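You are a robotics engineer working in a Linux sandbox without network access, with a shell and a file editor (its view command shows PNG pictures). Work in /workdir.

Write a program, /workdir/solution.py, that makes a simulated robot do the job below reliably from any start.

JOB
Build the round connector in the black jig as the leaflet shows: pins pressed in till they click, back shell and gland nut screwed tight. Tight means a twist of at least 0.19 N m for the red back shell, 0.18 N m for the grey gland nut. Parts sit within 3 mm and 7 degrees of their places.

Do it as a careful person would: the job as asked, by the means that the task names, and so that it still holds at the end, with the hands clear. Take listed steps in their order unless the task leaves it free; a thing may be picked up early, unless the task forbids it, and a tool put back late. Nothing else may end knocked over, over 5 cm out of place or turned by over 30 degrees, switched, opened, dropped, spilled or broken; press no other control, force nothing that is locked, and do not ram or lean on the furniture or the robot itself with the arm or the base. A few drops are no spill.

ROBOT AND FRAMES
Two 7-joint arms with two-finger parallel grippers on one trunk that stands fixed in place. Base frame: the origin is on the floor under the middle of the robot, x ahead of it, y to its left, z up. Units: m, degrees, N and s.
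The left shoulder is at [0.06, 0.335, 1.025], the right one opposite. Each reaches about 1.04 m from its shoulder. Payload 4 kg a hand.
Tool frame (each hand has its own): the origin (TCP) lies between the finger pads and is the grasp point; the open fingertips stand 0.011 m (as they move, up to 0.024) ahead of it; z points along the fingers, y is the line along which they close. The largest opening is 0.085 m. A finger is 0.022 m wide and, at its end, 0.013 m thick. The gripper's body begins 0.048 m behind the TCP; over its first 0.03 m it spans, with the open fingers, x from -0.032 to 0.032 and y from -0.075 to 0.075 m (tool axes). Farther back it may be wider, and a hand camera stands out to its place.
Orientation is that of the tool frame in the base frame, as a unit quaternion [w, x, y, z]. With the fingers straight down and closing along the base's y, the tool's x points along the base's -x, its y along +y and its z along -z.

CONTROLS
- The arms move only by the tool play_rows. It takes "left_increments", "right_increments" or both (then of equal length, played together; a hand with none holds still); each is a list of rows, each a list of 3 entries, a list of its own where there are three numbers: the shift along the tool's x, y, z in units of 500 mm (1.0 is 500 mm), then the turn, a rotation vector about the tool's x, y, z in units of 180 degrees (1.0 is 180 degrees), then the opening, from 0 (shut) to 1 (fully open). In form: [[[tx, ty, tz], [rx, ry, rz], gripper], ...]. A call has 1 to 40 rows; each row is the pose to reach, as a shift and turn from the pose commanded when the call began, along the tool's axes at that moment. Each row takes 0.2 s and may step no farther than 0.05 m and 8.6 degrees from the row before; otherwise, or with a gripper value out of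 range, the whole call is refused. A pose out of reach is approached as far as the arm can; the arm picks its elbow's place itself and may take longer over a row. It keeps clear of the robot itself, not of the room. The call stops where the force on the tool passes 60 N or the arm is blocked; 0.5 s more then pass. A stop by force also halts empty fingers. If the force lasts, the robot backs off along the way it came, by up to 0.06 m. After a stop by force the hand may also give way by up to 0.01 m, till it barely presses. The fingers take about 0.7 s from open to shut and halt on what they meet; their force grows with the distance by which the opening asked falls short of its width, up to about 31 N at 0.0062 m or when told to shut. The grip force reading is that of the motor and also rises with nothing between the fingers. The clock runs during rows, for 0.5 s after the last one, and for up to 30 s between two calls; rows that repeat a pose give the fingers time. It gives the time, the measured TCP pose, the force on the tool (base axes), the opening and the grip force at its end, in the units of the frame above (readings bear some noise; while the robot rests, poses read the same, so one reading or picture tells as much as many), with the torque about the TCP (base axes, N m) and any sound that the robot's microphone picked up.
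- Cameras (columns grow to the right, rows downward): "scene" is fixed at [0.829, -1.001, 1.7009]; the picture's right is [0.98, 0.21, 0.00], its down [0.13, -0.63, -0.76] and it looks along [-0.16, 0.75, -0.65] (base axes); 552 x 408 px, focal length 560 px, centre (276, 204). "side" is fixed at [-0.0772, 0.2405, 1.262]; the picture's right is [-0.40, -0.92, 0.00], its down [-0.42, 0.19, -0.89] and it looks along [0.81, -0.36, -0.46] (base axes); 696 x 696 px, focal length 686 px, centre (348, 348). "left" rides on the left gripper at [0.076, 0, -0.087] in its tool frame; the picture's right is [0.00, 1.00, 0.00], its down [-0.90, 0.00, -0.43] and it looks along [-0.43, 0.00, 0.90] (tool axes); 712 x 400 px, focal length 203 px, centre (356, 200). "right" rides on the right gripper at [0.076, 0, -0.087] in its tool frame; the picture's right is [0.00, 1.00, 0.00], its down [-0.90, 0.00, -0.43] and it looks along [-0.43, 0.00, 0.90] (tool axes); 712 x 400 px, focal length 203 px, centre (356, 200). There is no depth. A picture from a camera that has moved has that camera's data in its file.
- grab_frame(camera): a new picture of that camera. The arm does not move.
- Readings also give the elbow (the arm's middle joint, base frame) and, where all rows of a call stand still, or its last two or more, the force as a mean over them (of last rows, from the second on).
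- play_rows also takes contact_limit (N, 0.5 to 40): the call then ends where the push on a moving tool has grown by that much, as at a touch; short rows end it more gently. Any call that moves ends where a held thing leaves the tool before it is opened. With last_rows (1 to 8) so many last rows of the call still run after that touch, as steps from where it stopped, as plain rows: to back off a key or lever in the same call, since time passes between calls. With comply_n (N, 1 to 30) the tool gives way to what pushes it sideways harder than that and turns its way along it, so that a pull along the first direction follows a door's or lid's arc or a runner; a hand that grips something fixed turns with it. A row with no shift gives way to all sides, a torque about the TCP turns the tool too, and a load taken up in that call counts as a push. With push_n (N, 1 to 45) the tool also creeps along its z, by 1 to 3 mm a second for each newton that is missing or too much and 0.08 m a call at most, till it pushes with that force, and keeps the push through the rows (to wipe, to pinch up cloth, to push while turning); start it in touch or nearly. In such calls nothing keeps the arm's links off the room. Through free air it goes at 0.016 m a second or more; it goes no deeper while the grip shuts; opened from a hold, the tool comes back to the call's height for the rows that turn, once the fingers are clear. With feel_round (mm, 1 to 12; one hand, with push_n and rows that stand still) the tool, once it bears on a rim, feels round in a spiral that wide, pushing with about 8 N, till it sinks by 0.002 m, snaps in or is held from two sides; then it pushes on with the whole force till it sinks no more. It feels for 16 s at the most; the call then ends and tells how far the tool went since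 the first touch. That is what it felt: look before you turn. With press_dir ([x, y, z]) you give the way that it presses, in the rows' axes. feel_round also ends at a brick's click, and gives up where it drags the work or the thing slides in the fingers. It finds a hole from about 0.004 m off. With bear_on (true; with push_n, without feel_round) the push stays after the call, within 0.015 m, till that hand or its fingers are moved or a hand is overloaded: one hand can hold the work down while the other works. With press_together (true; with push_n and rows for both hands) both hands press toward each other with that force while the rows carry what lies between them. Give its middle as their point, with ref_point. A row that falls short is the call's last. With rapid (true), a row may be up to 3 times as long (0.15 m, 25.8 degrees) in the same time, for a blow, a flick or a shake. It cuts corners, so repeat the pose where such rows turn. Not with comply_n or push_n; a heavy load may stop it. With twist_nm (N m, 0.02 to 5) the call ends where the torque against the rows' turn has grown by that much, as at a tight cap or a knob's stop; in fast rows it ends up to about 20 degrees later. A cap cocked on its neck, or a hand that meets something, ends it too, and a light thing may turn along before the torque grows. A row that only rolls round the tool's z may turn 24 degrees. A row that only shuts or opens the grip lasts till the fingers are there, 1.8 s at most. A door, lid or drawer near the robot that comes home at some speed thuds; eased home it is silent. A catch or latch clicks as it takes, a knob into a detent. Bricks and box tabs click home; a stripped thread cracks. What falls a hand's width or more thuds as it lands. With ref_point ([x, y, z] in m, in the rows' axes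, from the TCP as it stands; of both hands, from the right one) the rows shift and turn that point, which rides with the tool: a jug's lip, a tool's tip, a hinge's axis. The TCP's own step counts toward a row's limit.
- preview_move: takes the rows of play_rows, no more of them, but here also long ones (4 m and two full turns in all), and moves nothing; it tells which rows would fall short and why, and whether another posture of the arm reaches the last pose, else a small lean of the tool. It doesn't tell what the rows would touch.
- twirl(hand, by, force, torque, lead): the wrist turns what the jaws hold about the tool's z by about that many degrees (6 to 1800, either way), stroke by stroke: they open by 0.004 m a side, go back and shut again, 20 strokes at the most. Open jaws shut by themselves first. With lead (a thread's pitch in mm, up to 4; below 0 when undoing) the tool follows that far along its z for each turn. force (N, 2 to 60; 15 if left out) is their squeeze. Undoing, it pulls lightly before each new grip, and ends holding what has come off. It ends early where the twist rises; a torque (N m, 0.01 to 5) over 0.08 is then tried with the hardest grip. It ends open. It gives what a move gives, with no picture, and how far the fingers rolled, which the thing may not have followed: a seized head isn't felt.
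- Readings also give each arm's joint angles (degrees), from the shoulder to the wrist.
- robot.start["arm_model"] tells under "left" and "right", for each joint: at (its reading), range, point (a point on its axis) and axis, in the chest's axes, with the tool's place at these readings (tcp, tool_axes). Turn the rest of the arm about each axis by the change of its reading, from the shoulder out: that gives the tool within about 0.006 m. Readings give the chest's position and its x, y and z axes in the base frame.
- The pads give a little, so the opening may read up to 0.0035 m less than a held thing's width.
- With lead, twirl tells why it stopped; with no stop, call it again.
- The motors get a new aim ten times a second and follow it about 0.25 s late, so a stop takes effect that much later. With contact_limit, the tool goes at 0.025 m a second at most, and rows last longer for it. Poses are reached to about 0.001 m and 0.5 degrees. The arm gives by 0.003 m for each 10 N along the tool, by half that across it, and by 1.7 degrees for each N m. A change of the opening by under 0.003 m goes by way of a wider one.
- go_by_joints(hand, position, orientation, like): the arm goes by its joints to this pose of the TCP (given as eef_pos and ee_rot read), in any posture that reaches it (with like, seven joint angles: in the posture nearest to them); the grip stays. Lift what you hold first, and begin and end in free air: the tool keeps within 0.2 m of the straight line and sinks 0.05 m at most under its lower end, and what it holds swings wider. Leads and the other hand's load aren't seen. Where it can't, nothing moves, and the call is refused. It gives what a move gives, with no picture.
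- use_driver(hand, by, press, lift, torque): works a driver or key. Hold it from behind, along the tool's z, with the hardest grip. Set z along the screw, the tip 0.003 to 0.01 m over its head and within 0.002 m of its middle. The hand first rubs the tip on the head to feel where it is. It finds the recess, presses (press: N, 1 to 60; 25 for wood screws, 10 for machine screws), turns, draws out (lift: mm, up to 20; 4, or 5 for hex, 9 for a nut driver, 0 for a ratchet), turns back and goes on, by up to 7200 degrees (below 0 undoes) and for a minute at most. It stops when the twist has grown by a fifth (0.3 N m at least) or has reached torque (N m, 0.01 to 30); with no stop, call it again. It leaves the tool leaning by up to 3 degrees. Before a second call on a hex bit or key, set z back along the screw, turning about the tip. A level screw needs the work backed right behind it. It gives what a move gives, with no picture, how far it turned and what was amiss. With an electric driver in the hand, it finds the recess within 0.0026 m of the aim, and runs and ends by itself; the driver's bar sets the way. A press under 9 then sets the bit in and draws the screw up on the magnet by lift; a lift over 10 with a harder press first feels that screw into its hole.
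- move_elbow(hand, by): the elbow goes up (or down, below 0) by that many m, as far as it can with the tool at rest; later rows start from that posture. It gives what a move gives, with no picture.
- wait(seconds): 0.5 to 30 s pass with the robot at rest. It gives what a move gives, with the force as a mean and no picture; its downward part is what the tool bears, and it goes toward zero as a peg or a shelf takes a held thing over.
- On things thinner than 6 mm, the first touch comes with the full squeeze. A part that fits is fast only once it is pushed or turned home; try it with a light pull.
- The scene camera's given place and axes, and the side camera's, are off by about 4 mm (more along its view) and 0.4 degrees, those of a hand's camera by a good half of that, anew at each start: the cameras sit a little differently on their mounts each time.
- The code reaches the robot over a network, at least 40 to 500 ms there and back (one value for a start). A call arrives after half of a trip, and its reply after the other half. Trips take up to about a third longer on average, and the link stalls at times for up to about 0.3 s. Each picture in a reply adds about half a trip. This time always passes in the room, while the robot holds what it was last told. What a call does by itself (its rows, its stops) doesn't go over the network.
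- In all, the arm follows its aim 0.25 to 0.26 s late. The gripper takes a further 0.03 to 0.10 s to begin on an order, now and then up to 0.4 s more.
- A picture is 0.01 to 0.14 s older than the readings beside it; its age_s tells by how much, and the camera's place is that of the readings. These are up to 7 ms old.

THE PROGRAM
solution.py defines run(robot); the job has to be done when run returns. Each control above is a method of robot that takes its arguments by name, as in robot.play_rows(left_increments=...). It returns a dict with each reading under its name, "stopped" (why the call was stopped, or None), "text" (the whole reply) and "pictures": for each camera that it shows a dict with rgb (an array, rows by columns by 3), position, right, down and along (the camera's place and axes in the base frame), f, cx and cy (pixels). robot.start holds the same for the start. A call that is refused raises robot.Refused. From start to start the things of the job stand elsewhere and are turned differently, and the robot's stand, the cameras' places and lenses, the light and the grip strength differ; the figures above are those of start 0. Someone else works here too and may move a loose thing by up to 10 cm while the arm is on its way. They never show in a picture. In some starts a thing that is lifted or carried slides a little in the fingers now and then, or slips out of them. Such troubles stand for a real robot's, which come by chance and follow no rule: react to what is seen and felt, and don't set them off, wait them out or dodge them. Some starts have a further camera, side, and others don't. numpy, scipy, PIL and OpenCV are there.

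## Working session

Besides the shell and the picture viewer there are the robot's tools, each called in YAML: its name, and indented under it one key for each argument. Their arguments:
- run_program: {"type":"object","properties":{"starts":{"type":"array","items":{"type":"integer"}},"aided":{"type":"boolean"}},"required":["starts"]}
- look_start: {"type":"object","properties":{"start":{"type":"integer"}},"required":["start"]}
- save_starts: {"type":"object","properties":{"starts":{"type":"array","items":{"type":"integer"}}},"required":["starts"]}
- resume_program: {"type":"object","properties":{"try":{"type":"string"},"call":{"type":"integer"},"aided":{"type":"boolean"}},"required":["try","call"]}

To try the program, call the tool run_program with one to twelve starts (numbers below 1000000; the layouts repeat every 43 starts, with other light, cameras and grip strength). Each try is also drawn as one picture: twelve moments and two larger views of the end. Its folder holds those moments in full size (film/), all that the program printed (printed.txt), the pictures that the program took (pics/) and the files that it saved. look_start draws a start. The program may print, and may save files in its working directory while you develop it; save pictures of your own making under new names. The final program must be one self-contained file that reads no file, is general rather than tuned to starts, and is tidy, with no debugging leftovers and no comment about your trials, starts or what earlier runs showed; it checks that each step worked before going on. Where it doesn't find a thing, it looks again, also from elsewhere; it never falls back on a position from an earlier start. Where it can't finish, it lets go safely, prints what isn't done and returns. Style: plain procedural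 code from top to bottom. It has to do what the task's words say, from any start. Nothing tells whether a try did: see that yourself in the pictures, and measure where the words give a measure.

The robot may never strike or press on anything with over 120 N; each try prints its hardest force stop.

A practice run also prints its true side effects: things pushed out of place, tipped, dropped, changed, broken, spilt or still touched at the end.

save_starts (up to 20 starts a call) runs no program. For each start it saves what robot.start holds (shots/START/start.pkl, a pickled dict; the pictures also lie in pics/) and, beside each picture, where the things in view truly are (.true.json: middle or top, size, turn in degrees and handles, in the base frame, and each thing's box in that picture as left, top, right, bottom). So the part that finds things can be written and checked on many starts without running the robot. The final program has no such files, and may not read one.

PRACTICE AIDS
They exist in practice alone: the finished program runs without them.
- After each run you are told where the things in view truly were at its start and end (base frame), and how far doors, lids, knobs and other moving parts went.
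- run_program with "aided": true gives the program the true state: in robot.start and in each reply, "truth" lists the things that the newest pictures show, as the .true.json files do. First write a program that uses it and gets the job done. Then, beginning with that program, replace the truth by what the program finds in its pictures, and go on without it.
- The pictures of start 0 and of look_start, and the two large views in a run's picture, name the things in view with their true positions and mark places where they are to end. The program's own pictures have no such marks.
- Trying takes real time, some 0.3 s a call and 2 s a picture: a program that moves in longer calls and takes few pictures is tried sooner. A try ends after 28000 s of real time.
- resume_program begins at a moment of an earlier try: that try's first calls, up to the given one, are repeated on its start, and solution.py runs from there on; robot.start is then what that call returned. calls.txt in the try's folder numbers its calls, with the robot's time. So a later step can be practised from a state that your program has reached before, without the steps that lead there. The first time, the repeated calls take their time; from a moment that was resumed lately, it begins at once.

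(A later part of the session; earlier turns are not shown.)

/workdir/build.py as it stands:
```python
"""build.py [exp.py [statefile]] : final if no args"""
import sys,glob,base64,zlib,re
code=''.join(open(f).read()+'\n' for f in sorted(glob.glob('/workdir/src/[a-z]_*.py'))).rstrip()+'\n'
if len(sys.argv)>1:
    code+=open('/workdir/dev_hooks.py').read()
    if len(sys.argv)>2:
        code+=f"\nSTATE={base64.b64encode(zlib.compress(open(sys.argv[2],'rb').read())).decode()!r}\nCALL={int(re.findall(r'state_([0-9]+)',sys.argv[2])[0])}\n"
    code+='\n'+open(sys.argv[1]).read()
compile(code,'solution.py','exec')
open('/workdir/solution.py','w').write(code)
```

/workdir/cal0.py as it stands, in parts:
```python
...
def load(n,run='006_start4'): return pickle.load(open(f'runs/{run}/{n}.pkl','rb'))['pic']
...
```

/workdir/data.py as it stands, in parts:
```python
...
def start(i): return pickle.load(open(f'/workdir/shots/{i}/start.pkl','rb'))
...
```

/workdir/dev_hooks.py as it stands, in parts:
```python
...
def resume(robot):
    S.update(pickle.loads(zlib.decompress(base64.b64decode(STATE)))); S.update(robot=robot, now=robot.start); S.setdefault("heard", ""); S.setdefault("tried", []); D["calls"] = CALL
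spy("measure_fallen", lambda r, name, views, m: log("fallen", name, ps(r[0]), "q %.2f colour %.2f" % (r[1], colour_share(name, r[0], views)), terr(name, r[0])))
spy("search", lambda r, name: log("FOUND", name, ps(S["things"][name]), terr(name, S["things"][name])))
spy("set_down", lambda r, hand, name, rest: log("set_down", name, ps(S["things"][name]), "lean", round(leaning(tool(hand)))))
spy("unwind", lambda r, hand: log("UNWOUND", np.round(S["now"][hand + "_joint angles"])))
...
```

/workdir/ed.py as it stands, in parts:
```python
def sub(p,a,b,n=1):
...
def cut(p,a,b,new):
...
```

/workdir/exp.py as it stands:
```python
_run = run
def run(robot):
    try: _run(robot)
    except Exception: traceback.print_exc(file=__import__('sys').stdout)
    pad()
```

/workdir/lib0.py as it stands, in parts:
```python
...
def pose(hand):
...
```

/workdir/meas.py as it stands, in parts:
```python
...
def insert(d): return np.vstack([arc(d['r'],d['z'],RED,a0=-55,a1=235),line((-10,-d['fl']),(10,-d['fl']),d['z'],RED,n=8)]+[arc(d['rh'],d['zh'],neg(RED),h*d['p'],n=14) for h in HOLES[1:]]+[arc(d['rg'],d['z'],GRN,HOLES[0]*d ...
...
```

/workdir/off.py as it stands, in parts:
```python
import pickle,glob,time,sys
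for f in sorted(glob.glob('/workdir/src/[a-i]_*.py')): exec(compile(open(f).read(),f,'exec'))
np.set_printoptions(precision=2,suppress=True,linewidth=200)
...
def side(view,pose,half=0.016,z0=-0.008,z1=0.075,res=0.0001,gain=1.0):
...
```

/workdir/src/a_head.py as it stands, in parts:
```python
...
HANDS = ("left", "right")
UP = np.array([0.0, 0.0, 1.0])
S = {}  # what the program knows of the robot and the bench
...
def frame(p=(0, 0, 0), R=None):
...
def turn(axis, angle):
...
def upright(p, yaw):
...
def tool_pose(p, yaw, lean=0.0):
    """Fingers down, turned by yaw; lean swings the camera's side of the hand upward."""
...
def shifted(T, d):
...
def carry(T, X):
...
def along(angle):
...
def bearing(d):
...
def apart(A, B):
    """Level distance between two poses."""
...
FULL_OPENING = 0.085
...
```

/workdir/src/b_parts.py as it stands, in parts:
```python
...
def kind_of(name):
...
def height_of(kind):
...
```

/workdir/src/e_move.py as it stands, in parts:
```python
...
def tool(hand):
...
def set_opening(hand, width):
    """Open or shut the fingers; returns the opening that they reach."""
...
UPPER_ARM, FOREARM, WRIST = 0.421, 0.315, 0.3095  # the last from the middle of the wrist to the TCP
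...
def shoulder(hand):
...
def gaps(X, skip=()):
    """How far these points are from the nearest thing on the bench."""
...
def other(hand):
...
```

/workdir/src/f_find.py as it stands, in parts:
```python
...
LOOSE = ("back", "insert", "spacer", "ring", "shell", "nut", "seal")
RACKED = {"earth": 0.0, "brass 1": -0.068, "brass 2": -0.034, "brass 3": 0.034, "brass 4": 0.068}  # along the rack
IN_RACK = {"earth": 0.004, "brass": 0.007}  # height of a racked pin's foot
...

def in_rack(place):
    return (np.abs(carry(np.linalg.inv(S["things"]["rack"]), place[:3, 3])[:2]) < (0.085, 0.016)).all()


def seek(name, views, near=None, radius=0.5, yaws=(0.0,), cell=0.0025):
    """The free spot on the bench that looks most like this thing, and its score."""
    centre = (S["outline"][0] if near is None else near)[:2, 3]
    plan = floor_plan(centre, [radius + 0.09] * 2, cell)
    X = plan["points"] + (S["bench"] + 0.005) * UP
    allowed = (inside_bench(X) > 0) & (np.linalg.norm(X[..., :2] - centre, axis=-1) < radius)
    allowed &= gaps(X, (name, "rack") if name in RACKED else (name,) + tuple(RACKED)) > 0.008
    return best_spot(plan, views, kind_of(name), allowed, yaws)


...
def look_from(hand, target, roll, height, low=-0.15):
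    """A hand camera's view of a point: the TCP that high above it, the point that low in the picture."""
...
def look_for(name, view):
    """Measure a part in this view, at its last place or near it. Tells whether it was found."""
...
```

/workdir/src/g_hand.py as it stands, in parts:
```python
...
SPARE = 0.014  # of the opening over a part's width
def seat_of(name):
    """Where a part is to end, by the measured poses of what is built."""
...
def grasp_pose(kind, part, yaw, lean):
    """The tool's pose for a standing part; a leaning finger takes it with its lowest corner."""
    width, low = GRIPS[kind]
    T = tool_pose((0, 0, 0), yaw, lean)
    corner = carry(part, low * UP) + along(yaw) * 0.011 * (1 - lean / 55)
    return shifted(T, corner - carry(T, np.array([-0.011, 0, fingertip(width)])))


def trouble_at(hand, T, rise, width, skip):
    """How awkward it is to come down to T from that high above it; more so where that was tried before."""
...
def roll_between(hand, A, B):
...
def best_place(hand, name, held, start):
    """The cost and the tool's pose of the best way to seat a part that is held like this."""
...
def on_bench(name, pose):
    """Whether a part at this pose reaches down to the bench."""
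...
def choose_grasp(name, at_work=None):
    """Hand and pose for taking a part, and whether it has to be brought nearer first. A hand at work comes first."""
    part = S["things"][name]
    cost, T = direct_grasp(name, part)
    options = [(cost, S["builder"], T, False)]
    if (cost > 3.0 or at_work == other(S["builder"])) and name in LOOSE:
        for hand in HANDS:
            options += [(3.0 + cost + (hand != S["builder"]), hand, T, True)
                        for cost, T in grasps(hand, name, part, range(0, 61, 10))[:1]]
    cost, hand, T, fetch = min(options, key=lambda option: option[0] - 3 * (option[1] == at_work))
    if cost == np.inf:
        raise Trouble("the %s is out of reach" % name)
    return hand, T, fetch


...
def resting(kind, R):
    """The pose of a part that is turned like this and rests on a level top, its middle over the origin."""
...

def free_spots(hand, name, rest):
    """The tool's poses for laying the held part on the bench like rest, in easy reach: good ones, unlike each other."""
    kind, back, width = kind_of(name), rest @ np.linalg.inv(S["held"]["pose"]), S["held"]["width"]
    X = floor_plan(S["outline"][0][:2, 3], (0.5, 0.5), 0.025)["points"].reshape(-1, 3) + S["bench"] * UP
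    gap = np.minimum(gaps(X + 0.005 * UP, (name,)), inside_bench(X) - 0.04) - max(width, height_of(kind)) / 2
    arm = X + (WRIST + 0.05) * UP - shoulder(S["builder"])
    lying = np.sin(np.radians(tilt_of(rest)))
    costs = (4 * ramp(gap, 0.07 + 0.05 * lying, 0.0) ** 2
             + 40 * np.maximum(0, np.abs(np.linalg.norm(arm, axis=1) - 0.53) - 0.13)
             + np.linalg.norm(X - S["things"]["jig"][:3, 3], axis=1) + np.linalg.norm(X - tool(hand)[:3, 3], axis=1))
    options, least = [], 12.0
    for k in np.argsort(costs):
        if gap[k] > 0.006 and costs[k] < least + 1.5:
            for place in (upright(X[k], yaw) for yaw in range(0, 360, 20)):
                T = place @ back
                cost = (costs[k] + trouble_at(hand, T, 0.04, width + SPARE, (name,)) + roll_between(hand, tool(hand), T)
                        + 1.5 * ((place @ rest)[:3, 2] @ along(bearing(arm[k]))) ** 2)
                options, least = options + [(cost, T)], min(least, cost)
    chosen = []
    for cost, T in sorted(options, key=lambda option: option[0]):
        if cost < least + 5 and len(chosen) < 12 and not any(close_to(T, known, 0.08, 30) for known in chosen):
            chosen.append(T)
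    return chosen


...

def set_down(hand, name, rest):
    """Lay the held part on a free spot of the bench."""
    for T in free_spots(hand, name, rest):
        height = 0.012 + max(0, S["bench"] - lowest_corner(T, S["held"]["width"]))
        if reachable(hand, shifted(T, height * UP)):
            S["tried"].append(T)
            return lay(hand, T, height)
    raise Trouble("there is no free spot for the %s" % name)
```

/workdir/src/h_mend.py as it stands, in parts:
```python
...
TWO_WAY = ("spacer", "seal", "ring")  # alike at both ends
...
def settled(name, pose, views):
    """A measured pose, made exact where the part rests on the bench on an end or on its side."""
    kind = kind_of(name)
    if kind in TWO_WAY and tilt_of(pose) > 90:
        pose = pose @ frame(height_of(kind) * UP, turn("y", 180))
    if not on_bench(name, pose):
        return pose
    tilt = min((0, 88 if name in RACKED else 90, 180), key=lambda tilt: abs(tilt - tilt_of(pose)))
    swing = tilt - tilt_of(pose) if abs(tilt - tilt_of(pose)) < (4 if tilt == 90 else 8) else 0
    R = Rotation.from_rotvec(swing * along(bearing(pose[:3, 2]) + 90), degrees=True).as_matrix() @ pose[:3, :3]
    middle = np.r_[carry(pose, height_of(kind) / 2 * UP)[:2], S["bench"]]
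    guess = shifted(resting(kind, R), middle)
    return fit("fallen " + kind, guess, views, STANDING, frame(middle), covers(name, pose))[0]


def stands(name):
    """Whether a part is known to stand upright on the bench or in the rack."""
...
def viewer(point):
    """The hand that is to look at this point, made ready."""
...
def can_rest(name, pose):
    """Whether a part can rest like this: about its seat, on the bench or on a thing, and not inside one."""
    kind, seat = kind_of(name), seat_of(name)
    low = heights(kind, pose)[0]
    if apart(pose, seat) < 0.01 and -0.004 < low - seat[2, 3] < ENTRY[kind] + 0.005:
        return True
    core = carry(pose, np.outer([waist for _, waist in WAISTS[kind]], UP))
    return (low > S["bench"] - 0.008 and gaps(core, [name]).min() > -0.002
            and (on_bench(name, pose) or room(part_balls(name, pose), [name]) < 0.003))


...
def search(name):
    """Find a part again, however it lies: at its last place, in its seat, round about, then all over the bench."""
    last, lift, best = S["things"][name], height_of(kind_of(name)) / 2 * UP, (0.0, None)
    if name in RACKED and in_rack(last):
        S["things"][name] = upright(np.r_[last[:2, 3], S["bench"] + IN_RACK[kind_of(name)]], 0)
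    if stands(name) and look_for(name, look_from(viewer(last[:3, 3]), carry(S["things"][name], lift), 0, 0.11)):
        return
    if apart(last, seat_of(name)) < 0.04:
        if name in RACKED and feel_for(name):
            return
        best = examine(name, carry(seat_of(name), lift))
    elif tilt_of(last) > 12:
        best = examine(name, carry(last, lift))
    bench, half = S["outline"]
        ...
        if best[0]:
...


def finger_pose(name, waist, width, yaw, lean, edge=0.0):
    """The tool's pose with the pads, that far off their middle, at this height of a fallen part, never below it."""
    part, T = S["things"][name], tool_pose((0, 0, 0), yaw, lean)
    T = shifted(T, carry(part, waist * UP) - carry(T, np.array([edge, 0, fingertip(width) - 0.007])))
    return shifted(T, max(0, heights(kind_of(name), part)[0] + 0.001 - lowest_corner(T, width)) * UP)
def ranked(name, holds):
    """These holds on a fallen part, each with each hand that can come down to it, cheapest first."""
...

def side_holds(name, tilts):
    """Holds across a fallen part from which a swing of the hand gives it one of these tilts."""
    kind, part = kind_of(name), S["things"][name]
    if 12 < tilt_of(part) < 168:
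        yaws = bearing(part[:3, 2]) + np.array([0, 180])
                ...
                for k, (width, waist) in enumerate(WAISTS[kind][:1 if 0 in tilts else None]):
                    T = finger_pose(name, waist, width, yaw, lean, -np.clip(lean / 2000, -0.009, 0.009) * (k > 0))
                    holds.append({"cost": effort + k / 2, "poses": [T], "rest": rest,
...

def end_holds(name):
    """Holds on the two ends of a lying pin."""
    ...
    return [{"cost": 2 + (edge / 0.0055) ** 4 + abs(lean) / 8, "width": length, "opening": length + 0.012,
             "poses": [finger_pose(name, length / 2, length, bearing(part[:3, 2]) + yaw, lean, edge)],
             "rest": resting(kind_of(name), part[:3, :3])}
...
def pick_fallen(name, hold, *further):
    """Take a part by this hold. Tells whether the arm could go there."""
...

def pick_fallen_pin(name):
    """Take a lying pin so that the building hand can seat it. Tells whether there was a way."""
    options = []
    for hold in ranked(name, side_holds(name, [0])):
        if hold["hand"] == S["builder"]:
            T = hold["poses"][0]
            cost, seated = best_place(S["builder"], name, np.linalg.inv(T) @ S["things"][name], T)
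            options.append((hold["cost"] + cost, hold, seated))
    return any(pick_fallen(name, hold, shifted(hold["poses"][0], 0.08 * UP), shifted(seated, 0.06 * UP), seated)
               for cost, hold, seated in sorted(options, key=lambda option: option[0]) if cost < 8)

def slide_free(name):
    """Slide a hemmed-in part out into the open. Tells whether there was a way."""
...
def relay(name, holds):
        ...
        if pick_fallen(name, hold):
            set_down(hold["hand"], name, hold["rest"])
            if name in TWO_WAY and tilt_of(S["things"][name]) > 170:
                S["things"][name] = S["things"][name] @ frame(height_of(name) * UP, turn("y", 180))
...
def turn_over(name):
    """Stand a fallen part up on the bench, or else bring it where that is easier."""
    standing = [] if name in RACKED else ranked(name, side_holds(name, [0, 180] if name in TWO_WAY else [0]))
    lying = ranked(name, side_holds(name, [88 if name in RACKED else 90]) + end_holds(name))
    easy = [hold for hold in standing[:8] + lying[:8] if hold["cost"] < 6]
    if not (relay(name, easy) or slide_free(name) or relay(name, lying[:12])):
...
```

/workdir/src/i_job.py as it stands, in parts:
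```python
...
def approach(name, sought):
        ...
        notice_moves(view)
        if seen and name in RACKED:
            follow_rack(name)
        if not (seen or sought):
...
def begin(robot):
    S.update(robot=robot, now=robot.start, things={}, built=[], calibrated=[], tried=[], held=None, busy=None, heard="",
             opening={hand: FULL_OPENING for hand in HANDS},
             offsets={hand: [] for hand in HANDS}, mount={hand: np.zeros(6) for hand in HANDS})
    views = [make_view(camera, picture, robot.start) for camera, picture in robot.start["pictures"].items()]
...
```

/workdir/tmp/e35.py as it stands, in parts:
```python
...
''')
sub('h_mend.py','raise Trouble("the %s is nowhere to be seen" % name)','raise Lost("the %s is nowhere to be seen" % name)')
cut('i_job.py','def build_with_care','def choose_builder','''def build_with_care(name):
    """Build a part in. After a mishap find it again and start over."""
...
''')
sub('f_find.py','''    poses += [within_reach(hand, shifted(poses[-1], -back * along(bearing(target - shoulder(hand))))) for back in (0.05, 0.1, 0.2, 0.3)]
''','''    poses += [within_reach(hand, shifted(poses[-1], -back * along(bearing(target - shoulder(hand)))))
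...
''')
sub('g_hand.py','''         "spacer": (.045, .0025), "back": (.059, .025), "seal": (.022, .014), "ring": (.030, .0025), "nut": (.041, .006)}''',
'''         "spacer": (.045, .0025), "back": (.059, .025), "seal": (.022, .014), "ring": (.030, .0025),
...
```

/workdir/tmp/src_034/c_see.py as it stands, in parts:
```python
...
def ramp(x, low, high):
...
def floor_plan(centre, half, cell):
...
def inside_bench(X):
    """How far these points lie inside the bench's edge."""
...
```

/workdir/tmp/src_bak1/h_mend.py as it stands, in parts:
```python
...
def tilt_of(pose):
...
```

```bash
cd /workdir && cat > tmp/e36.py <<'E'
import sys; sys.path.insert(0,'/workdir')
from ed import sub, cut
# rack follows only pins that have not been handled
sub('i_job.py','''        if seen and name in RACKED:
''','''        if seen and name in RACKED and name not in S["handled"]:
''')
sub('i_job.py','''    S.update(robot=robot, now=robot.start, things={}, built=[], calibrated=[], tried=[], held=None, busy=None, heard="",
             opening={hand: FULL_OPENING for hand in HANDS},
''','''    S.update(robot=robot, now=robot.start, things={}, built=[], handled=[], calibrated=[], tried=[],
             held=None, busy=None, heard="", opening={hand: FULL_OPENING for hand in HANDS},
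''')
sub('g_hand.py','''    part = S["things"][name]
    found = set_opening(hand, 0)
''','''    part = S["things"][name]
    S["handled"].append(name)
    found = set_opening(hand, 0)
''')
cut('f_find.py','def in_rack','def seek','''def slot_under(pin, pose, within):
    """The pose of this pin in the rack's slot that lies within that distance of pose, if there is one."""
    slots = [S["things"]["rack"] @ frame((x, 0, IN_RACK[kind_of(pin)])) for x in RACKED.values()]
    slot = min(slots, key=lambda slot: apart(slot, pose))
    return slot if apart(slot, pose) < within else None


def in_rack(name, pose):
    """Whether this is a pin that stands in a slot of the rack."""
    slot = slot_under(name, pose, 0.006) if name in RACKED else None
    return slot is not None and tilt_of(pose) < 12 and abs(pose[2, 3] - slot[2, 3]) < 0.005


''')
sub('h_mend.py','''    if not on_bench(name, pose):
        return pose
''','''    if in_rack(name, pose):
        return upright(np.r_[pose[:2, 3], S["bench"] + IN_RACK[kind]], 0)
    if not on_bench(name, pose):
        return pose
''')
sub('h_mend.py','''"""A measured pose, made exact where the part rests on the bench on an end or on its side."""''',
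'''"""A measured pose, made exact where the part stands in the rack or rests on the bench on an end or its side."""''')
sub('h_mend.py','''"""Whether a part can rest like this: about its seat, on the bench or on a thing, and not inside one."""''',
'''"""Whether a part can rest like this: in the rack, about its seat, on the bench or on a thing, not inside one."""''')
sub('h_mend.py','''    if apart(pose, seat) < 0.01 and -0.004''','''    if in_rack(name, pose) or apart(pose, seat) < 0.01 and -0.004''')
sub('h_mend.py','''    if name in RACKED and in_rack(last):
        S["things"][name] = upright(np.r_[last[:2, 3], S["bench"] + IN_RACK[kind_of(name)]], 0)
    if stands(name) and look_for(name, look_from(viewer(last[:3, 3]), carry(S["things"][name], lift), 0, 0.11)):
        return
''','''    slot = slot_under(name, last, 0.012) if name in RACKED else None
    S["things"][name] = last if slot is None else slot
    if stands(name) and look_for(name, look_from(viewer(last[:3, 3]), carry(S["things"][name], lift), 0, 0.11)):
        if name not in S["handled"] or name in LOOSE or can_rest(name, S["things"][name]):
            return
    S["things"][name] = last
''')

# where to lay a pin
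sub('h_mend.py','''def finger_pose(name, waist,''','''def finger_pose(name, part, waist,''')
sub('h_mend.py','''    part, T = S["things"][name], tool_pose((0, 0, 0), yaw, lean)
''','''    T = tool_pose((0, 0, 0), yaw, lean)
''')
sub('h_mend.py','''def side_holds(name, tilts):
    """Holds across a fallen part from which a swing of the hand gives it one of these tilts."""
    kind, part = kind_of(name), S["things"][name]
''','''def side_holds(name, part, tilts):
    """Holds across a fallen part at this pose from which a swing of the hand gives it one of these tilts."""
    kind = kind_of(name)
''')
sub('h_mend.py','finger_pose(name, waist, width, yaw, lean, -np','finger_pose(name, part, waist, width, yaw, lean, -np')
sub('h_mend.py','finger_pose(name, length / 2,','finger_pose(name, part, length / 2,')
sub('h_mend.py','''def end_holds(name):''','''def seating_holds(name, part):
    """Holds across a lying pin at this pose from which the building hand can seat it."""
    holds = []
    for hold in side_holds(name, part, [0]):
        T = hold["poses"][0]
        cost, seated = best_place(S["builder"], name, np.linalg.inv(T) @ part, T)
        if cost < np.inf:
            holds.append(dict(hold, cost=hold["cost"] + cost, seated=seated))
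    return holds


def end_holds(name):''')
cut('h_mend.py','def pick_fallen_pin','def slide_free','''def pick_fallen_pin(name):
    """Take a lying pin so that the building hand can seat it. Tells whether there was a way."""
    return any(pick_fallen(name, hold, shifted(hold["poses"][0], 0.08 * UP), shifted(hold["seated"], 0.06 * UP),
                           hold["seated"])
               for hold in ranked(name, seating_holds(name, S["things"][name]))
               if hold["hand"] == S["builder"] and hold["cost"] < 8)


''')
sub('h_mend.py','''            set_down(hold["hand"], name, hold["rest"])
''','''            set_down(hold["hand"], name, hold["rest"], seating_holds(name, hold["rest"]) if name in RACKED else [])
''')
sub('h_mend.py','''    standing = [] if name in RACKED else ranked(name, side_holds(name, [0, 180] if name in TWO_WAY else [0]))
    lying = ranked(name, side_holds(name, [88 if name in RACKED else 90]) + end_holds(name))
''','''    part = S["things"][name]
    standing = [] if name in RACKED else ranked(name, side_holds(name, part, [0, 180] if name in TWO_WAY else [0]))
    lying = ranked(name, side_holds(name, part, [88 if name in RACKED else 90]) + end_holds(name))
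''')
cut('g_hand.py','def free_spots','    chosen = []','''def awkwardness(name, place, onward):
    """How much dearer than the best of the onward holds it is to take a part again that is laid at this place."""
    least = 8.0
    for hold in sorted(onward, key=lambda hold: hold["cost"]):
        extra = hold["cost"] - min(hold["cost"] for hold in onward)
        if extra < least:
            least = min(least, extra + trouble_at(S["builder"], place @ hold["poses"][0], 0.04, hold["opening"], [name]))
    return least


def free_spots(hand, name, rest, onward):
    """The tool's poses for laying the held part on the bench like rest: good ones, unlike each other.

    The part is to be in easy reach there; onward may list the holds by which it is to be taken next.
    """
    kind, back, width = kind_of(name), rest @ np.linalg.inv(S["held"]["pose"]), S["held"]["width"]
    X = floor_plan(S["outline"][0][:2, 3], (0.5, 0.5), 0.025)["points"].reshape(-1, 3) + S["bench"] * UP
    gap = np.minimum(gaps(X + 0.005 * UP, (name,)), inside_bench(X) - 0.04) - max(width, height_of(kind)) / 2
    arm = X + (WRIST + 0.05) * UP - shoulder(S["builder"])
    lying = np.sin(np.radians(tilt_of(rest)))
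    costs = (4 * ramp(gap, 0.07 + 0.05 * lying, 0.0) ** 2
             + 40 * np.maximum(0, np.abs(np.linalg.norm(arm, axis=1) - 0.53) - 0.13)
             + np.linalg.norm(X - S["things"]["jig"][:3, 3], axis=1) + np.linalg.norm(X - tool(hand)[:3, 3], axis=1))
    options, least = [], 20.0
    for k in np.argsort(costs):
        if gap[k] > 0.006 and costs[k] < min(least + 1.5, 13.5):
            for place in (upright(X[k], yaw) for yaw in range(0, 360, 20)):
                T = place @ back
                cost = costs[k] + trouble_at(hand, T, 0.04, width + SPARE, (name,)) + roll_between(hand, tool(hand), T)
                if not onward:
                    cost += 1.5 * ((place @ rest)[:3, 2] @ along(bearing(arm[k]))) ** 2
                else:
                    cost += awkwardness(name, place, onward) if cost < least + 1 else np.inf
                options, least = options + [(cost, T)], min(least, cost)
''')
sub('g_hand.py','''def set_down(hand, name, rest):''','''def set_down(hand, name, rest, onward=()):''')
sub('g_hand.py','''free_spots(hand, name, rest):
        height''','''free_spots(hand, name, rest, onward):
        height''')
E
python tmp/e36.py && sed -i 's/spy("set_down", lambda r, hand, name, rest:/spy("set_down", lambda r, hand, name, *a:/; s/S.setdefault("tried", \[\]);/S.setdefault("tried", []); S.setdefault("handled", []);/' dev_hooks.py && python build.py && cat off.py && grep -n "in_rack\|side_holds\|finger_pose" src/*.py | cut -c1-140; awk 'length>120 {print FILENAME":"FNR": "length}' src/*.py
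```

```text
import pickle,glob,time,sys
for f in sorted(glob.glob('/workdir/src/[a-i]_*.py')): exec(compile(open(f).read(),f,'exec'))
np.set_printoptions(precision=2,suppress=True,linewidth=200)
def reset():
    S.update(offsets={h:[] for h in HANDS},mount={h:np.zeros(6) for h in HANDS},bench=0.74)
def pk(n,run='006_start4',cam='right'):
    d=pickle.load(open(f'/workdir/runs/{run}/{n}.pkl','rb')); return make_view(cam,d['pic'],d['r'])
def ps(T): return f"({T[0,3]*1e3:.2f} {T[1,3]*1e3:.2f} {T[2,3]*1e3:.2f} yaw {heading(T):.1f} tilt {tilt_of(T):.1f})"
def draw(view,kind,pose,covers=(),size=400,dots=True,pad=0.65):
    rows=outline(kind,pose,view,covers); uv=project(view,carry(pose,rows[:,:3]))
    al=project(view,carry(pose,np.vstack([EDGES[kind][:,:3],[[0,0,0]]])))
    c=(al.min(0)+al.max(0))/2; h=(al.max(0)-al.min(0)).max()*pad; z=size/2/h
    im=cv2.warpAffine(view['rgb'][:,:,::-1].astype(np.uint8).copy(),np.array([[z,0,size/2-z*c[0]],[0,z,size/2-z*c[1]]]),(size,size),flags=cv2.INTER_CUBIC)
    if dots:
        for p in (uv-c)*z+size/2: cv2.circle(im,(int(p[0]*8),int(p[1]*8)),8,(255,0,255),-1,cv2.LINE_AA,3)
    return im
def sheet(ims,n=5,out='/workdir/tmp/a.png'):
    ims=list(ims)
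    while len(ims)%n: ims.append(ims[0]*0)
    cv2.imwrite(out,np.vstack([np.hstack(ims[i:i+n]) for i in range(0,len(ims),n)]))
def lv(run,n):
    d=pickle.load(open(glob.glob(f'/workdir/runs/{run:03d}_*/v{n:04d}.pkl')[0] if isinstance(run,int) else glob.glob(f'/workdir/runs/{run}/v{n:04d}.pkl')[0],'rb'))
    S.clear(); S.update(d['S']); v=d['view']; v['rgb']=v['rgb'].astype(np.float32); v['clear']=v['clear'].astype(np.float32); v['truth']=d['truth']; return v
def crop(view,uv,h,size=400):
    z=size/2/h
    return cv2.warpAffine(view['rgb'][:,:,::-1].astype(np.uint8).copy(),np.array([[z,0,size/2-z*uv[0]],[0,z,size/2-z*uv[1]]]),(size,size),flags=cv2.INTER_CUBIC)
def side(view,pose,half=0.016,z0=-0.008,z1=0.075,res=0.0001,gain=1.0):
    eye=carry(np.linalg.inv(pose),camera_pose(view)[:3,3]); u=along(bearing(eye)+90)
    a,z=np.meshgrid(np.arange(-half,half,res),np.arange(z1,z0,-res))
    im=cv2.remap(view['rgb'],*np.moveaxis(project(view,carry(pose,a[...,None]*u+z[...,None]*UP)).astype(np.float32),-1,0),cv2.INTER_CUBIC)
    im=np.clip(im*gain,0,255)[:,:,::-1].astype(np.uint8).copy()
    for k in range(int(np.ceil(z0*200)),int(z1*200)+1):
        y=int((z1-k/200)/res); cv2.line(im,(0,y),(25,y),(0,255,255),1); cv2.putText(im,str(k*5),(27,y+4),0,0.4,(0,255,255))
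    for k in range(-15,16,5):
        x=int((k/1e3+half)/res); cv2.line(im,(x,0),(x,15),(0,255,255),1)
    return im
src/f_find.py:22:def in_rack(name, pose):
src/h_mend.py:147:    if in_rack(name, pose):
src/h_mend.py:220:    if in_rack(name, pose) or apart(pose, seat) < 0.01 and -0.004 < low - seat[2, 3] < ENTRY[kind] + 0.005:
src/h_mend.py:265:def finger_pose(name, part, waist, width, yaw, lean, edge=0.0):
src/h_mend.py:282:def side_holds(name, part, tilts):
src/h_mend.py:297:                    T = finger_pose(name, part, waist, width, yaw, lean, -np.clip(lean / 2000, -0.009, 0.009) * (k > 0))
src/h_mend.py:306:    for hold in side_holds(name, part, [0]):
src/h_mend.py:320:             "poses": [finger_pose(name, part, length / 2, length, bearing(part[:3, 2]) + yaw, lean, edge)],
src/h_mend.py:424:    standing = [] if name in RACKED else ranked(name, side_holds(name, part, [0, 180] if name in TWO_WAY else [0]))
src/h_mend.py:425:    lying = ranked(name, side_holds(name, part, [88 if name in RACKED else 90]) + end_holds(name))
src/g_hand.py:247: 121
```

```bash
cd /workdir && python - <<'E'
import sys; sys.path.insert(0,'/workdir')
from ed import sub
sub('g_hand.py','''    least = 8.0
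    for hold in sorted(onward, key=lambda hold: hold["cost"]):
        extra = hold["cost"] - min(hold["cost"] for hold in onward)
        if extra < least:
            least = min(least, extra + trouble_at(S["builder"], place @ hold["poses"][0], 0.04, hold["opening"], [name]))
    return least
''','''    least, best = 8.0, min(hold["cost"] for hold in onward)
    for hold in sorted(onward, key=lambda hold: hold["cost"]):
        T, extra = place @ hold["poses"][0], hold["cost"] - best
        if extra < least:
            least = min(least, extra + trouble_at(S["builder"], T, 0.04, hold["opening"], [name]))
    return least
''')
E
cat > t16.py <<'E'
from off import *
import re
seen={}
for f in sorted(glob.glob('runs/0[23]*_start*/state_*_earth.pkl')):
    lay=int(re.findall(r'start(\d+)',f)[0])%43
    seen[lay]=f
part=int(sys.argv[1])
for lay,f in sorted(seen.items())[part::2]:
    S.clear(); S.update(pickle.load(open(f,'rb'))); S.setdefault('handled',[]); S['tried']=[]
    out=[]; h=S['builder']
    for name in RACKED:
        kind=kind_of(name)
        lie=shifted(resting(kind,turn('z',30)@turn('y',88)),np.r_[S['things']['jig'][:2,3],S['bench']])
        hold=min(side_holds(name,lie,[88]),key=lambda x:x['cost'])
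        S['held']={'name':name,'hand':h,'width':hold['width'],'pose':np.linalg.inv(hold['poses'][0])@lie}
        t=time.time(); on=seating_holds(name,hold['rest']); sp=free_spots(h,name,hold['rest'],on); t=time.time()-t
        res=[]
        for T in sp[:2]:
            S['things'][name]=T@S['held']['pose']; keep=S['held']; S['held']=None
            r=[x for x in ranked(name,seating_holds(name,S['things'][name])) if x['hand']==h]
            res.append(round(float(r[0]['cost']),1) if r else None); S['held']=keep
        out.append(f"{min([x['cost'] for x in on],default=99):.1f}{res}{t:.0f}s")
        S['held']=None; S['things'][name]=seat_of(name); S['built'].append(name)
    print(lay,h[0],' '.join(out),flush=True)
E
(timeout 560 python t16.py 0 > tmp/o0.txt 2>&1 & timeout 560 python t16.py 1 > tmp/o1.txt 2>&1; wait); cat tmp/o0.txt tmp/o1.txt | sort -n
```

```text
0 r 2.8[2.9, 2.8]4s 2.8[2.8, 2.7]4s 3.1[3.2, 3.1]5s 2.7[2.8, 2.7]5s 3.0[3.0, 2.9]4s
1 l 2.9[2.5, 3.6]10s 2.9[2.5, 3.7]8s 3.2[3.3, 3.2]6s 2.7[2.8, 2.7]7s 3.0[3.0, 3.1]6s
2 l 3.3[3.3, 3.6]10s 3.2[3.1, 3.4]11s 3.6[3.3, 3.2]11s 3.2[3.0, 3.0]8s 3.2[3.0, 3.0]9s
3 r 3.7[4.7, 4.8]27s 3.7[4.6, 4.7]27s 3.8[4.7, 4.8]28s 3.7[4.6, 5.3]23s 3.6[4.4, 4.5]27s
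4 r 3.1[2.9, 3.4]7s 3.3[2.8, 3.4]6s 3.5[3.2, 3.8]7s 3.1[2.8, 3.4]6s 3.4[3.0, 3.6]6s
5 r 3.3[3.4, 2.9]7s 3.3[3.3, 2.9]9s 3.7[3.7, 3.3]9s 3.3[3.3, 2.8]8s 3.5[3.5, 3.1]9s
6 r 2.9[3.1, 2.9]10s 2.8[3.0, 2.8]8s 3.3[3.4, 3.3]11s 2.8[3.0, 2.8]10s 3.1[3.2, 3.0]9s
7 l 3.1[2.7, 2.7]6s 2.9[2.5, 2.5]8s 3.2[2.8, 2.8]7s 2.7[2.3, 2.3]8s 3.0[2.6, 3.3]6s
8 r 3.7[3.9, 5.2]14s 3.7[3.8, 5.1]13s 3.8[4.0, 5.3]11s 3.7[3.9, 5.5]12s 3.6[3.7, 4.8]13s
9 l 3.1[2.7, 3.2]8s 2.9[2.5, 2.9]7s 3.2[2.8, 3.0]8s 2.7[2.3, 2.5]6s 3.0[2.6, 3.0]6s
10 r 3.3[3.5, 3.4]6s 3.3[3.4, 3.3]7s 3.7[3.8, 3.7]7s 3.3[3.4, 3.4]7s 3.5[3.6, 3.6]5s
11 l 3.2[2.8, 2.9]5s 3.2[2.8, 2.8]5s 3.4[3.1, 3.1]5s 3.0[2.6, 2.6]5s 3.2[2.8, 2.9]4s
12 l 3.0[3.5, 2.6]17s 2.9[2.6, 3.8]20s 3.2[3.3, 2.9]11s 2.7[2.8, 2.4]9s 3.0[3.1, 2.6]9s
13 r 3.1[2.7, 2.9]5s 3.3[2.8, 2.9]5s 3.5[3.1, 3.3]5s 3.1[2.7, 2.8]5s 3.4[3.0, 3.0]5s
14 l 3.8[4.0, 4.0]11s 3.6[3.7, 3.8]11s 3.8[4.0, 4.1]11s 3.5[3.8, 3.7]10s 3.7[3.7, 3.7]10s
15 r 3.1[2.7, 2.9]5s 3.3[2.8, 2.8]5s 3.5[3.1, 3.2]5s 3.1[2.7, 2.8]5s 3.4[3.0, 3.0]5s
16 r 2.8[2.5, 2.9]6s 2.8[2.5, 2.9]6s 3.1[2.9, 3.3]6s 2.7[2.4, 2.9]5s 3.0[2.7, 3.1]6s
17 l 3.5[3.6, 3.5]9s 2.9[3.0, 2.5]9s 3.2[3.3, 2.8]9s 2.7[2.7, 2.8]7s 3.0[3.1, 3.3]8s
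18 l 3.0[2.6, 3.2]10s 2.9[2.5, 2.9]11s 3.2[2.8, 3.2]10s 2.7[2.3, 2.4]9s 3.0[2.6, 2.8]8s
19 l 3.3[3.0, 3.0]10s 3.2[2.8, 2.8]9s 3.4[3.1, 3.1]9s 2.9[2.6, 2.6]8s 3.2[3.2, 3.0]11s
```

```bash
cd /workdir && python build.py chaos_pins.py
```

```text
(no output)
```

run_program:
  starts: [2153,2159,2181,2187,2158,2177]
  aided: true

```text
start 2153: the program ran to its end; ended at 731 s after 351 calls; force stops 0; side effects: none; picture: runs/037_start2153/film.png
truly, at the start (base frame, m): flanged shell middle [0.585, -0.111, 0.759], turned 79.0 degrees; orange insert middle [0.33, -0.105, 0.753], turned -5.0 degrees; white pin spacer middle [0.453, -0.569, 0.746], turned -102.0 degrees; black rubber seal middle [0.298, -0.247, 0.751], turned -137.0 degrees; yellow clamp ring middle [0.511, -0.309, 0.746], turned -30.0 degrees; green earth pin middle [0.441, -0.156, 0.777], turned -86.0 degrees; brass pin middle [0.436, -0.089, 0.778], turned -86.0 degrees; brass pin middle [0.439, -0.123, 0.778], turned -86.0 degrees; brass pin middle [0.444, -0.19, 0.778], turned -86.0 degrees; brass pin middle [0.447, -0.224, 0.778], turned -86.0 degrees; red back shell middle [0.496, -0.465, 0.778], turned -74.0 degrees; grey gland nut middle [0.363, -0.48, 0.753], turned -137.0 degrees; pin rack middle [0.441, -0.156, 0.765], turned -86.0 degrees; leaflet middle [0.688, -0.418, 0.873], turned -93.0 degrees
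truly, at the end (base frame, m): flanged shell middle [0.41, -0.35, 0.763], turned -90.0 degrees; orange insert middle [0.411, -0.35, 0.783], turned -90.0 degrees; white pin spacer middle [0.453, -0.569, 0.746], turned -102.0 degrees; black rubber seal middle [0.298, -0.247, 0.751], turned -137.0 degrees; yellow clamp ring middle [0.511, -0.309, 0.746], turned -30.0 degrees; green earth pin middle [0.424, -0.35, 0.783], turned -12.0 degrees; brass pin middle [0.414, -0.363, 0.785], turned -25.0 degrees; brass pin middle [0.398, -0.358, 0.785], turned -131.0 degrees; brass pin middle [0.398, -0.341, 0.785], turned -111.0 degrees; brass pin middle [0.414, -0.336, 0.785], turned -127.0 degrees; red back shell middle [0.496, -0.465, 0.778], turned -74.0 degrees; grey gland nut middle [0.363, -0.48, 0.753], turned -137.0 degrees
truly, parts that move: door lever turns from 0 (shut) to 40 (open) degrees: -0 at the start, -0 to -0 on the way, -0 at the end
s {'push': "{'push_n': 8} z839.8"} [-0.9, -0.7, 7.4] w 0.0
The connector is built.
======================================================================================================================================================================================================================================================================================================================================================================================================================================================================================================================================================================================================================================================================================================================================================================================================================================================================================================================================================================================================================================================================================================================================================================================================================================================================================================================================================================================================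========================================================================================================================================================================================================================================================================================================================================================================================================================================================================================================================================================================================================================================================================================================================================================================================================================================================================================================================================================================================================================================================================================== built 7 t 730.7

start 2159: the program ran to its end; ended at 761 s after 374 calls; force stops 0; side effects: none; picture: runs/037_start2159/film.png
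truly, at the start (base frame, m): flanged shell middle [0.377, 0.146, 0.759], turned 152.0 degrees; orange insert middle [0.469, 0.059, 0.753], turned -161.0 degrees; white pin spacer middle [0.69, 0.125, 0.746], turned 32.0 degrees; black rubber seal middle [0.804, 0.01, 0.751], turned 125.0 degrees; yellow clamp ring middle [0.828, -0.096, 0.746], turned -130.0 degrees; green earth pin middle [0.559, 0.228, 0.777], turned -34.0 degrees; brass pin middle [0.503, 0.267, 0.778], turned -34.0 degrees; brass pin middle [0.531, 0.247, 0.778], turned -34.0 degrees; brass pin middle [0.587, 0.209, 0.778], turned -34.0 degrees; brass pin middle [0.616, 0.19, 0.778], turned -34.0 degrees; red back shell middle [0.54, -0.04, 0.778], turned 103.0 degrees; grey gland nut middle [0.683, -0.125, 0.753], turned 161.0 degrees; pin rack middle [0.559, 0.228, 0.765], turned -34.0 degrees; door lever middle [0.573, 0.731, 1.021], turned to -0.0 degrees (shut 0.0, open 40.0)
truly, at the end (base frame, m): flanged shell middle [0.643, 0.007, 0.763], turned -45.0 degrees; orange insert middle [0.644, 0.008, 0.783], turned -45.0 degrees; white pin spacer middle [0.69, 0.125, 0.746], turned 32.0 degrees; black rubber seal middle [0.804, 0.01, 0.751], turned 125.0 degrees; yellow clamp ring middle [0.828, -0.096, 0.746], turned -130.0 degrees; green earth pin middle [0.653, 0.017, 0.783], turned -10.0 degrees; brass pin middle [0.656, 0.0, 0.785], turned -90.0 degrees; brass pin middle [0.641, -0.008, 0.785], turned 111.0 degrees; brass pin middle [0.628, 0.004, 0.785], turned -95.0 degrees; brass pin middle [0.636, 0.02, 0.785], turned -92.0 degrees; red back shell middle [0.54, -0.04, 0.778], turned 103.0 degrees; grey gland nut middle [0.683, -0.125, 0.753], turned 161.0 degrees; door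 lever middle [0.573, 0.731, 1.021], turned to -0.0 degrees (shut 0.0, open 40.0); door middle [0.369, 0.935, 0.999], turned to 0.0 degrees (shut 0.0, open 100.0)
truly, parts that move: door lever turns from 0 (shut) to 40 (open) degrees: -0 at the start, -0 to -0 on the way, -0 at the end; door turns from 0 (shut) to 100 (open) degrees: 0 at the start, 0 to 0 on the way, 0 at the end
{'push': "{'push_n': 8} z839.9"} [-0.2, 0.2, 7.6] w 0.0001
The connector is built.
========================================================================================================================================================================================================================================================================================================================================================================================================================================================================================================================================================================================================================================================================================================================================================================================================================================================================================================================================================================================================================================================================================================================================================================================================================================================================================================================================================================================================================================================================================================================================================================================================================================================================================================================================================================================================================================================================================================================================================================================================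======================================================================================================================================================================================================================================================================================================================================================================================================================================================================================== built 7 t 761.3

start 2181: the program ran to its end; ended at 708 s after 359 calls; force stops 0; side effects: none; picture: runs/037_start2181/film.png
truly, at the start (base frame, m): flanged shell middle [0.401, 0.026, 0.759], turned 135.0 degrees; orange insert middle [0.388, 0.143, 0.753], turned -101.0 degrees; white pin spacer middle [0.686, -0.249, 0.746], turned -9.0 degrees; black rubber seal middle [0.669, -0.176, 0.751], turned -147.0 degrees; yellow clamp ring middle [0.838, -0.17, 0.746], turned 148.0 degrees; green earth pin middle [0.465, 0.225, 0.777], turned -66.0 degrees; brass pin middle [0.437, 0.287, 0.778], turned -66.0 degrees; brass pin middle [0.451, 0.256, 0.778], turned -66.0 degrees; brass pin middle [0.479, 0.194, 0.778], turned -66.0 degrees; brass pin middle [0.492, 0.163, 0.778], turned -66.0 degrees; red back shell middle [0.583, -0.12, 0.778], turned 36.0 degrees; grey gland nut middle [0.849, -0.062, 0.753], turned -141.0 degrees; pin rack middle [0.465, 0.225, 0.765], turned -66.0 degrees; leaflet middle [0.748, 0.236, 0.873], turned -42.0 degrees
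truly, at the end (base frame, m): flanged shell middle [0.573, 0.007, 0.763], turned -45.0 degrees; orange insert middle [0.575, 0.008, 0.783], turned -46.0 degrees; white pin spacer middle [0.686, -0.249, 0.746], turned -9.0 degrees; black rubber seal middle [0.669, -0.176, 0.751], turned -147.0 degrees; yellow clamp ring middle [0.838, -0.17, 0.746], turned 148.0 degrees; green earth pin middle [0.584, 0.017, 0.783], turned -121.0 degrees; brass pin middle [0.587, 0.0, 0.785], turned -116.0 degrees; brass pin middle [0.571, -0.007, 0.785], turned 156.0 degrees; brass pin middle [0.56, 0.005, 0.785], turned -174.0 degrees; brass pin middle [0.568, 0.02, 0.785], turned -84.0 degrees; red back shell middle [0.583, -0.12, 0.778], turned 36.0 degrees; grey gland nut middle [0.849, -0.062, 0.753], turned -141.0 degrees; door lever middle [0.502, 0.731, 1.021], turned to -0.0 degrees (shut 0.0, open 40.0); door middle [0.298, 0.935, 0.999], turned to 0.0 degrees (shut 0.0, open 100.0)
truly, parts that move: door lever turns from 0 (shut) to 40 (open) degrees: -0 at the start, -0 to -0 on the way, -0 at the end; door turns from 0 (shut) to 100 (open) degrees: 0 at the start, 0 to 0 on the way, 0 at the end
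'push': "{'push_n': 8} z839.7"} [-3.4, -1.6, 9.4] w 0.0001
The connector is built.
=============================================================================================================================================================================================================================================================================================================================================================================================================================================================================================================================================================================================================================================================================================================================================================================================================================================================================================================================================================================================================================================================================================================================================================================================================================================================================================================================================================================================================================================================================================================================================================================================================================================================================================================================================================================================================================================================================================================================================================================================================================================================================================================================================================================================================================================================================================================================================================================================================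=================================================================================== built 7 t 707.5

start 2187: the program ran to its end; ended at 792 s after 370 calls; force stops 0; side effects: none; picture: runs/037_start2187/film.png
truly, at the start (base frame, m): flanged shell middle [0.614, -0.124, 0.759], turned 145.0 degrees; orange insert middle [0.385, 0.008, 0.753], turned 151.0 degrees; white pin spacer middle [0.456, -0.026, 0.746], turned 106.0 degrees; black rubber seal middle [0.745, -0.074, 0.751], turned 169.0 degrees; yellow clamp ring middle [0.747, -0.222, 0.746], turned -95.0 degrees; green earth pin middle [0.454, 0.197, 0.777], turned -80.0 degrees; brass pin middle [0.443, 0.264, 0.778], turned -80.0 degrees; brass pin middle [0.448, 0.231, 0.778], turned -80.0 degrees; brass pin middle [0.46, 0.164, 0.778], turned -80.0 degrees; brass pin middle [0.465, 0.13, 0.778], turned -80.0 degrees; red back shell middle [0.695, -0.013, 0.778], turned 147.0 degrees; grey gland nut middle [0.708, -0.145, 0.753], turned 59.0 degrees; pin rack middle [0.454, 0.197, 0.765], turned -80.0 degrees; leaflet middle [0.755, 0.198, 0.873], turned -37.0 degrees
truly, at the end (base frame, m): flanged shell middle [0.573, 0.008, 0.763], turned -45.0 degrees; orange insert middle [0.573, 0.009, 0.783], turned -44.0 degrees; white pin spacer middle [0.456, -0.026, 0.746], turned 106.0 degrees; black rubber seal middle [0.745, -0.074, 0.751], turned 169.0 degrees; yellow clamp ring middle [0.747, -0.222, 0.746], turned -95.0 degrees; green earth pin middle [0.583, 0.018, 0.783], turned -83.0 degrees; brass pin middle [0.585, 0.002, 0.785], turned 6.0 degrees; brass pin middle [0.57, -0.006, 0.785], turned -89.0 degrees; brass pin middle [0.558, 0.006, 0.785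], turned -6.0 degrees; brass pin middle [0.566, 0.021, 0.785], turned 139.0 degrees; red back shell middle [0.695, -0.013, 0.778], turned 147.0 degrees; grey gland nut middle [0.708, -0.145, 0.753], turned 59.0 degrees; door lever middle [0.503, 0.731, 1.021], turned to -0.0 degrees (shut 0.0, open 40.0); door middle [0.298, 0.935, 0.999], turned to 0.0 degrees (shut 0.0, open 100.0)
truly, parts that move: door lever turns from 0 (shut) to 40 (open) degrees: -0 at the start, -0 to -0 on the way, -0 at the end; door turns from 0 (shut) to 100 (open) degrees: 0 at the start, 0 to 0 on the way, 0 at the end
s {'push': "{'push_n': 8} z839.8"} [-1.8, -1.8, 7.3] w 0.0
The connector is built.
=======================================================================================================================================================================================================================================================================================================================================================================================================================================================================================================================================================================================================================================================================================================================================================================================================================================================================================================================================================================================================================================================================================================================================================================================================================================================================================================================================================================================================================================================================================================================================================================================================================================================================================================================================================================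========================================================================================================================================================================================================================================================================================================================================================================================================================================================================================================================================================================================================================================================================================================================= built 7 t 792.0

start 2158: the program ran to its end; ended at 1036 s after 316 calls; force stops 0; side effects: none; picture: runs/037_start2158/film.png
truly, at the start (base frame, m): flanged shell middle [0.295, -0.272, 0.759], turned 18.0 degrees; orange insert middle [0.332, -0.117, 0.753], turned -167.0 degrees; white pin spacer middle [0.274, -0.384, 0.746], turned -161.0 degrees; black rubber seal middle [0.43, -0.527, 0.751], turned 146.0 degrees; yellow clamp ring middle [0.493, -0.44, 0.746], turned 61.0 degrees; green earth pin middle [0.476, -0.163, 0.777], turned -89.0 degrees; brass pin middle [0.475, -0.095, 0.778], turned -89.0 degrees; brass pin middle [0.475, -0.129, 0.778], turned -89.0 degrees; brass pin middle [0.476, -0.197, 0.778], turned -89.0 degrees; brass pin middle [0.477, -0.231, 0.778], turned -89.0 degrees; red back shell middle [0.482, -0.599, 0.778], turned -37.0 degrees; grey gland nut middle [0.308, -0.535, 0.753], turned 160.0 degrees; pin rack middle [0.476, -0.163, 0.765], turned -89.0 degrees; leaflet middle [0.694, -0.268, 0.873], turned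 -97.0 degrees
truly, at the end (base frame, m): flanged shell middle [0.41, -0.35, 0.763], turned -90.0 degrees; orange insert middle [0.412, -0.35, 0.783], turned -93.0 degrees; white pin spacer middle [0.317, -0.45, 0.746], turned -166.0 degrees; black rubber seal middle [0.43, -0.527, 0.751], turned 146.0 degrees; yellow clamp ring middle [0.493, -0.44, 0.746], turned 61.0 degrees; green earth pin middle [0.425, -0.35, 0.783], turned 120.0 degrees; brass pin middle [0.475, -0.095, 0.778], turned -89.0 degrees; brass pin middle [0.475, -0.129, 0.778], turned -89.0 degrees; brass pin middle [0.476, -0.197, 0.778], turned -89.0 degrees; brass pin middle [0.41, -0.293, 0.751], turned 93.0 degrees; red back shell middle [0.482, -0.599, 0.778], turned -37.0 degrees; grey gland nut middle [0.308, -0.535, 0.753], turned 160.0 degrees
: 93.0, 'tilt': 97, 'foot_top_z': [0.741, 0.762]}]}
[314 1031s] checkpoint mishap
===================================================================================================================================================================================================================================================================================================================================================================================================================================================================================================================================================================================================================================================================================================================================================================================================================================================================================================================================================================================================================================================================================================================================================================================================================================================================================================================================================================================================================================================================================================================================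============================================================================================================================================================================================================================================================================================================================================================================================================================================================================================================================================================================================================================================================================================================================================================================================================================================================================================================================================================= built 3 t 1035.8

start 2177: the program ran to its end; ended at 972 s after 399 calls; force stops 0; side effects: none; picture: runs/037_start2177/film.png
truly, at the start (base frame, m): flanged shell middle [0.532, -0.188, 0.759], turned 34.0 degrees; orange insert middle [0.421, 0.005, 0.753], turned 33.0 degrees; white pin spacer middle [0.641, -0.252, 0.746], turned -4.0 degrees; black rubber seal middle [0.671, -0.112, 0.751], turned 152.0 degrees; yellow clamp ring middle [0.682, 0.023, 0.746], turned -69.0 degrees; green earth pin middle [0.439, 0.123, 0.777], turned -63.0 degrees; brass pin middle [0.409, 0.184, 0.778], turned -63.0 degrees; brass pin middle [0.424, 0.153, 0.778], turned -63.0 degrees; brass pin middle [0.454, 0.092, 0.778], turned -63.0 degrees; brass pin middle [0.47, 0.062, 0.778], turned -63.0 degrees; red back shell middle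 [0.778, -0.156, 0.778], turned 96.0 degrees; grey gland nut middle [0.733, -0.245, 0.753], turned 140.0 degrees; pin rack middle [0.439, 0.123, 0.765], turned -63.0 degrees; leaflet middle [0.807, 0.106, 0.873], turned -43.0 degrees
truly, at the end (base frame, m): flanged shell middle [0.573, -0.064, 0.763], turned -45.0 degrees; orange insert middle [0.574, -0.063, 0.783], turned -45.0 degrees; white pin spacer middle [0.641, -0.252, 0.746], turned -4.0 degrees; black rubber seal middle [0.671, -0.112, 0.751], turned 152.0 degrees; yellow clamp ring middle [0.682, 0.023, 0.746], turned -69.0 degrees; green earth pin middle [0.583, -0.054, 0.783], turned -59.0 degrees; brass pin middle [0.586, -0.071, 0.785], turned 41.0 degrees; brass pin middle [0.571, -0.079, 0.785], turned 146.0 degrees; brass pin middle [0.558, -0.066, 0.785], turned -69.0 degrees; brass pin middle [0.566, -0.051, 0.785], turned 154.0 degrees; red back shell middle [0.778, -0.156, 0.778], turned 96.0 degrees; grey gland nut middle [0.733, -0.245, 0.753], turned 140.0 degrees; door lever middle [0.503, 0.66, 1.021], turned to -0.0 degrees (shut 0.0, open 40.0); door middle [0.298, 0.864, 0.999], turned to 0.0 degrees (shut 0.0, open 100.0)
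truly, parts that move: door lever turns from 0 (shut) to 40 (open) degrees: -0 at the start, -0 to -0 on the way, -0 at the end; door turns from 0 (shut) to 100 (open) degrees: 0 at the start, 0 to 0 on the way, 0 at the end
s {'push': "{'push_n': 8} z839.9"} [-1.7, -1.1, 8.4] w 0.0
The connector is built.
===========================================================================================================================================================================================================================================================================================================================================================================================================================================================================================================================================================================================================================================================================================================================================================================================================================================================================================================================================================================================================================================================================================================================================================================================================================================================================================================================================================================================================================================================================================================================================================================================================================================================================================================================================================================================================================================================================================================================================================================================================================================================================================================================================================================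===================================================================================================================================================================================================================================================================================================================== built 7 t 972.0
```

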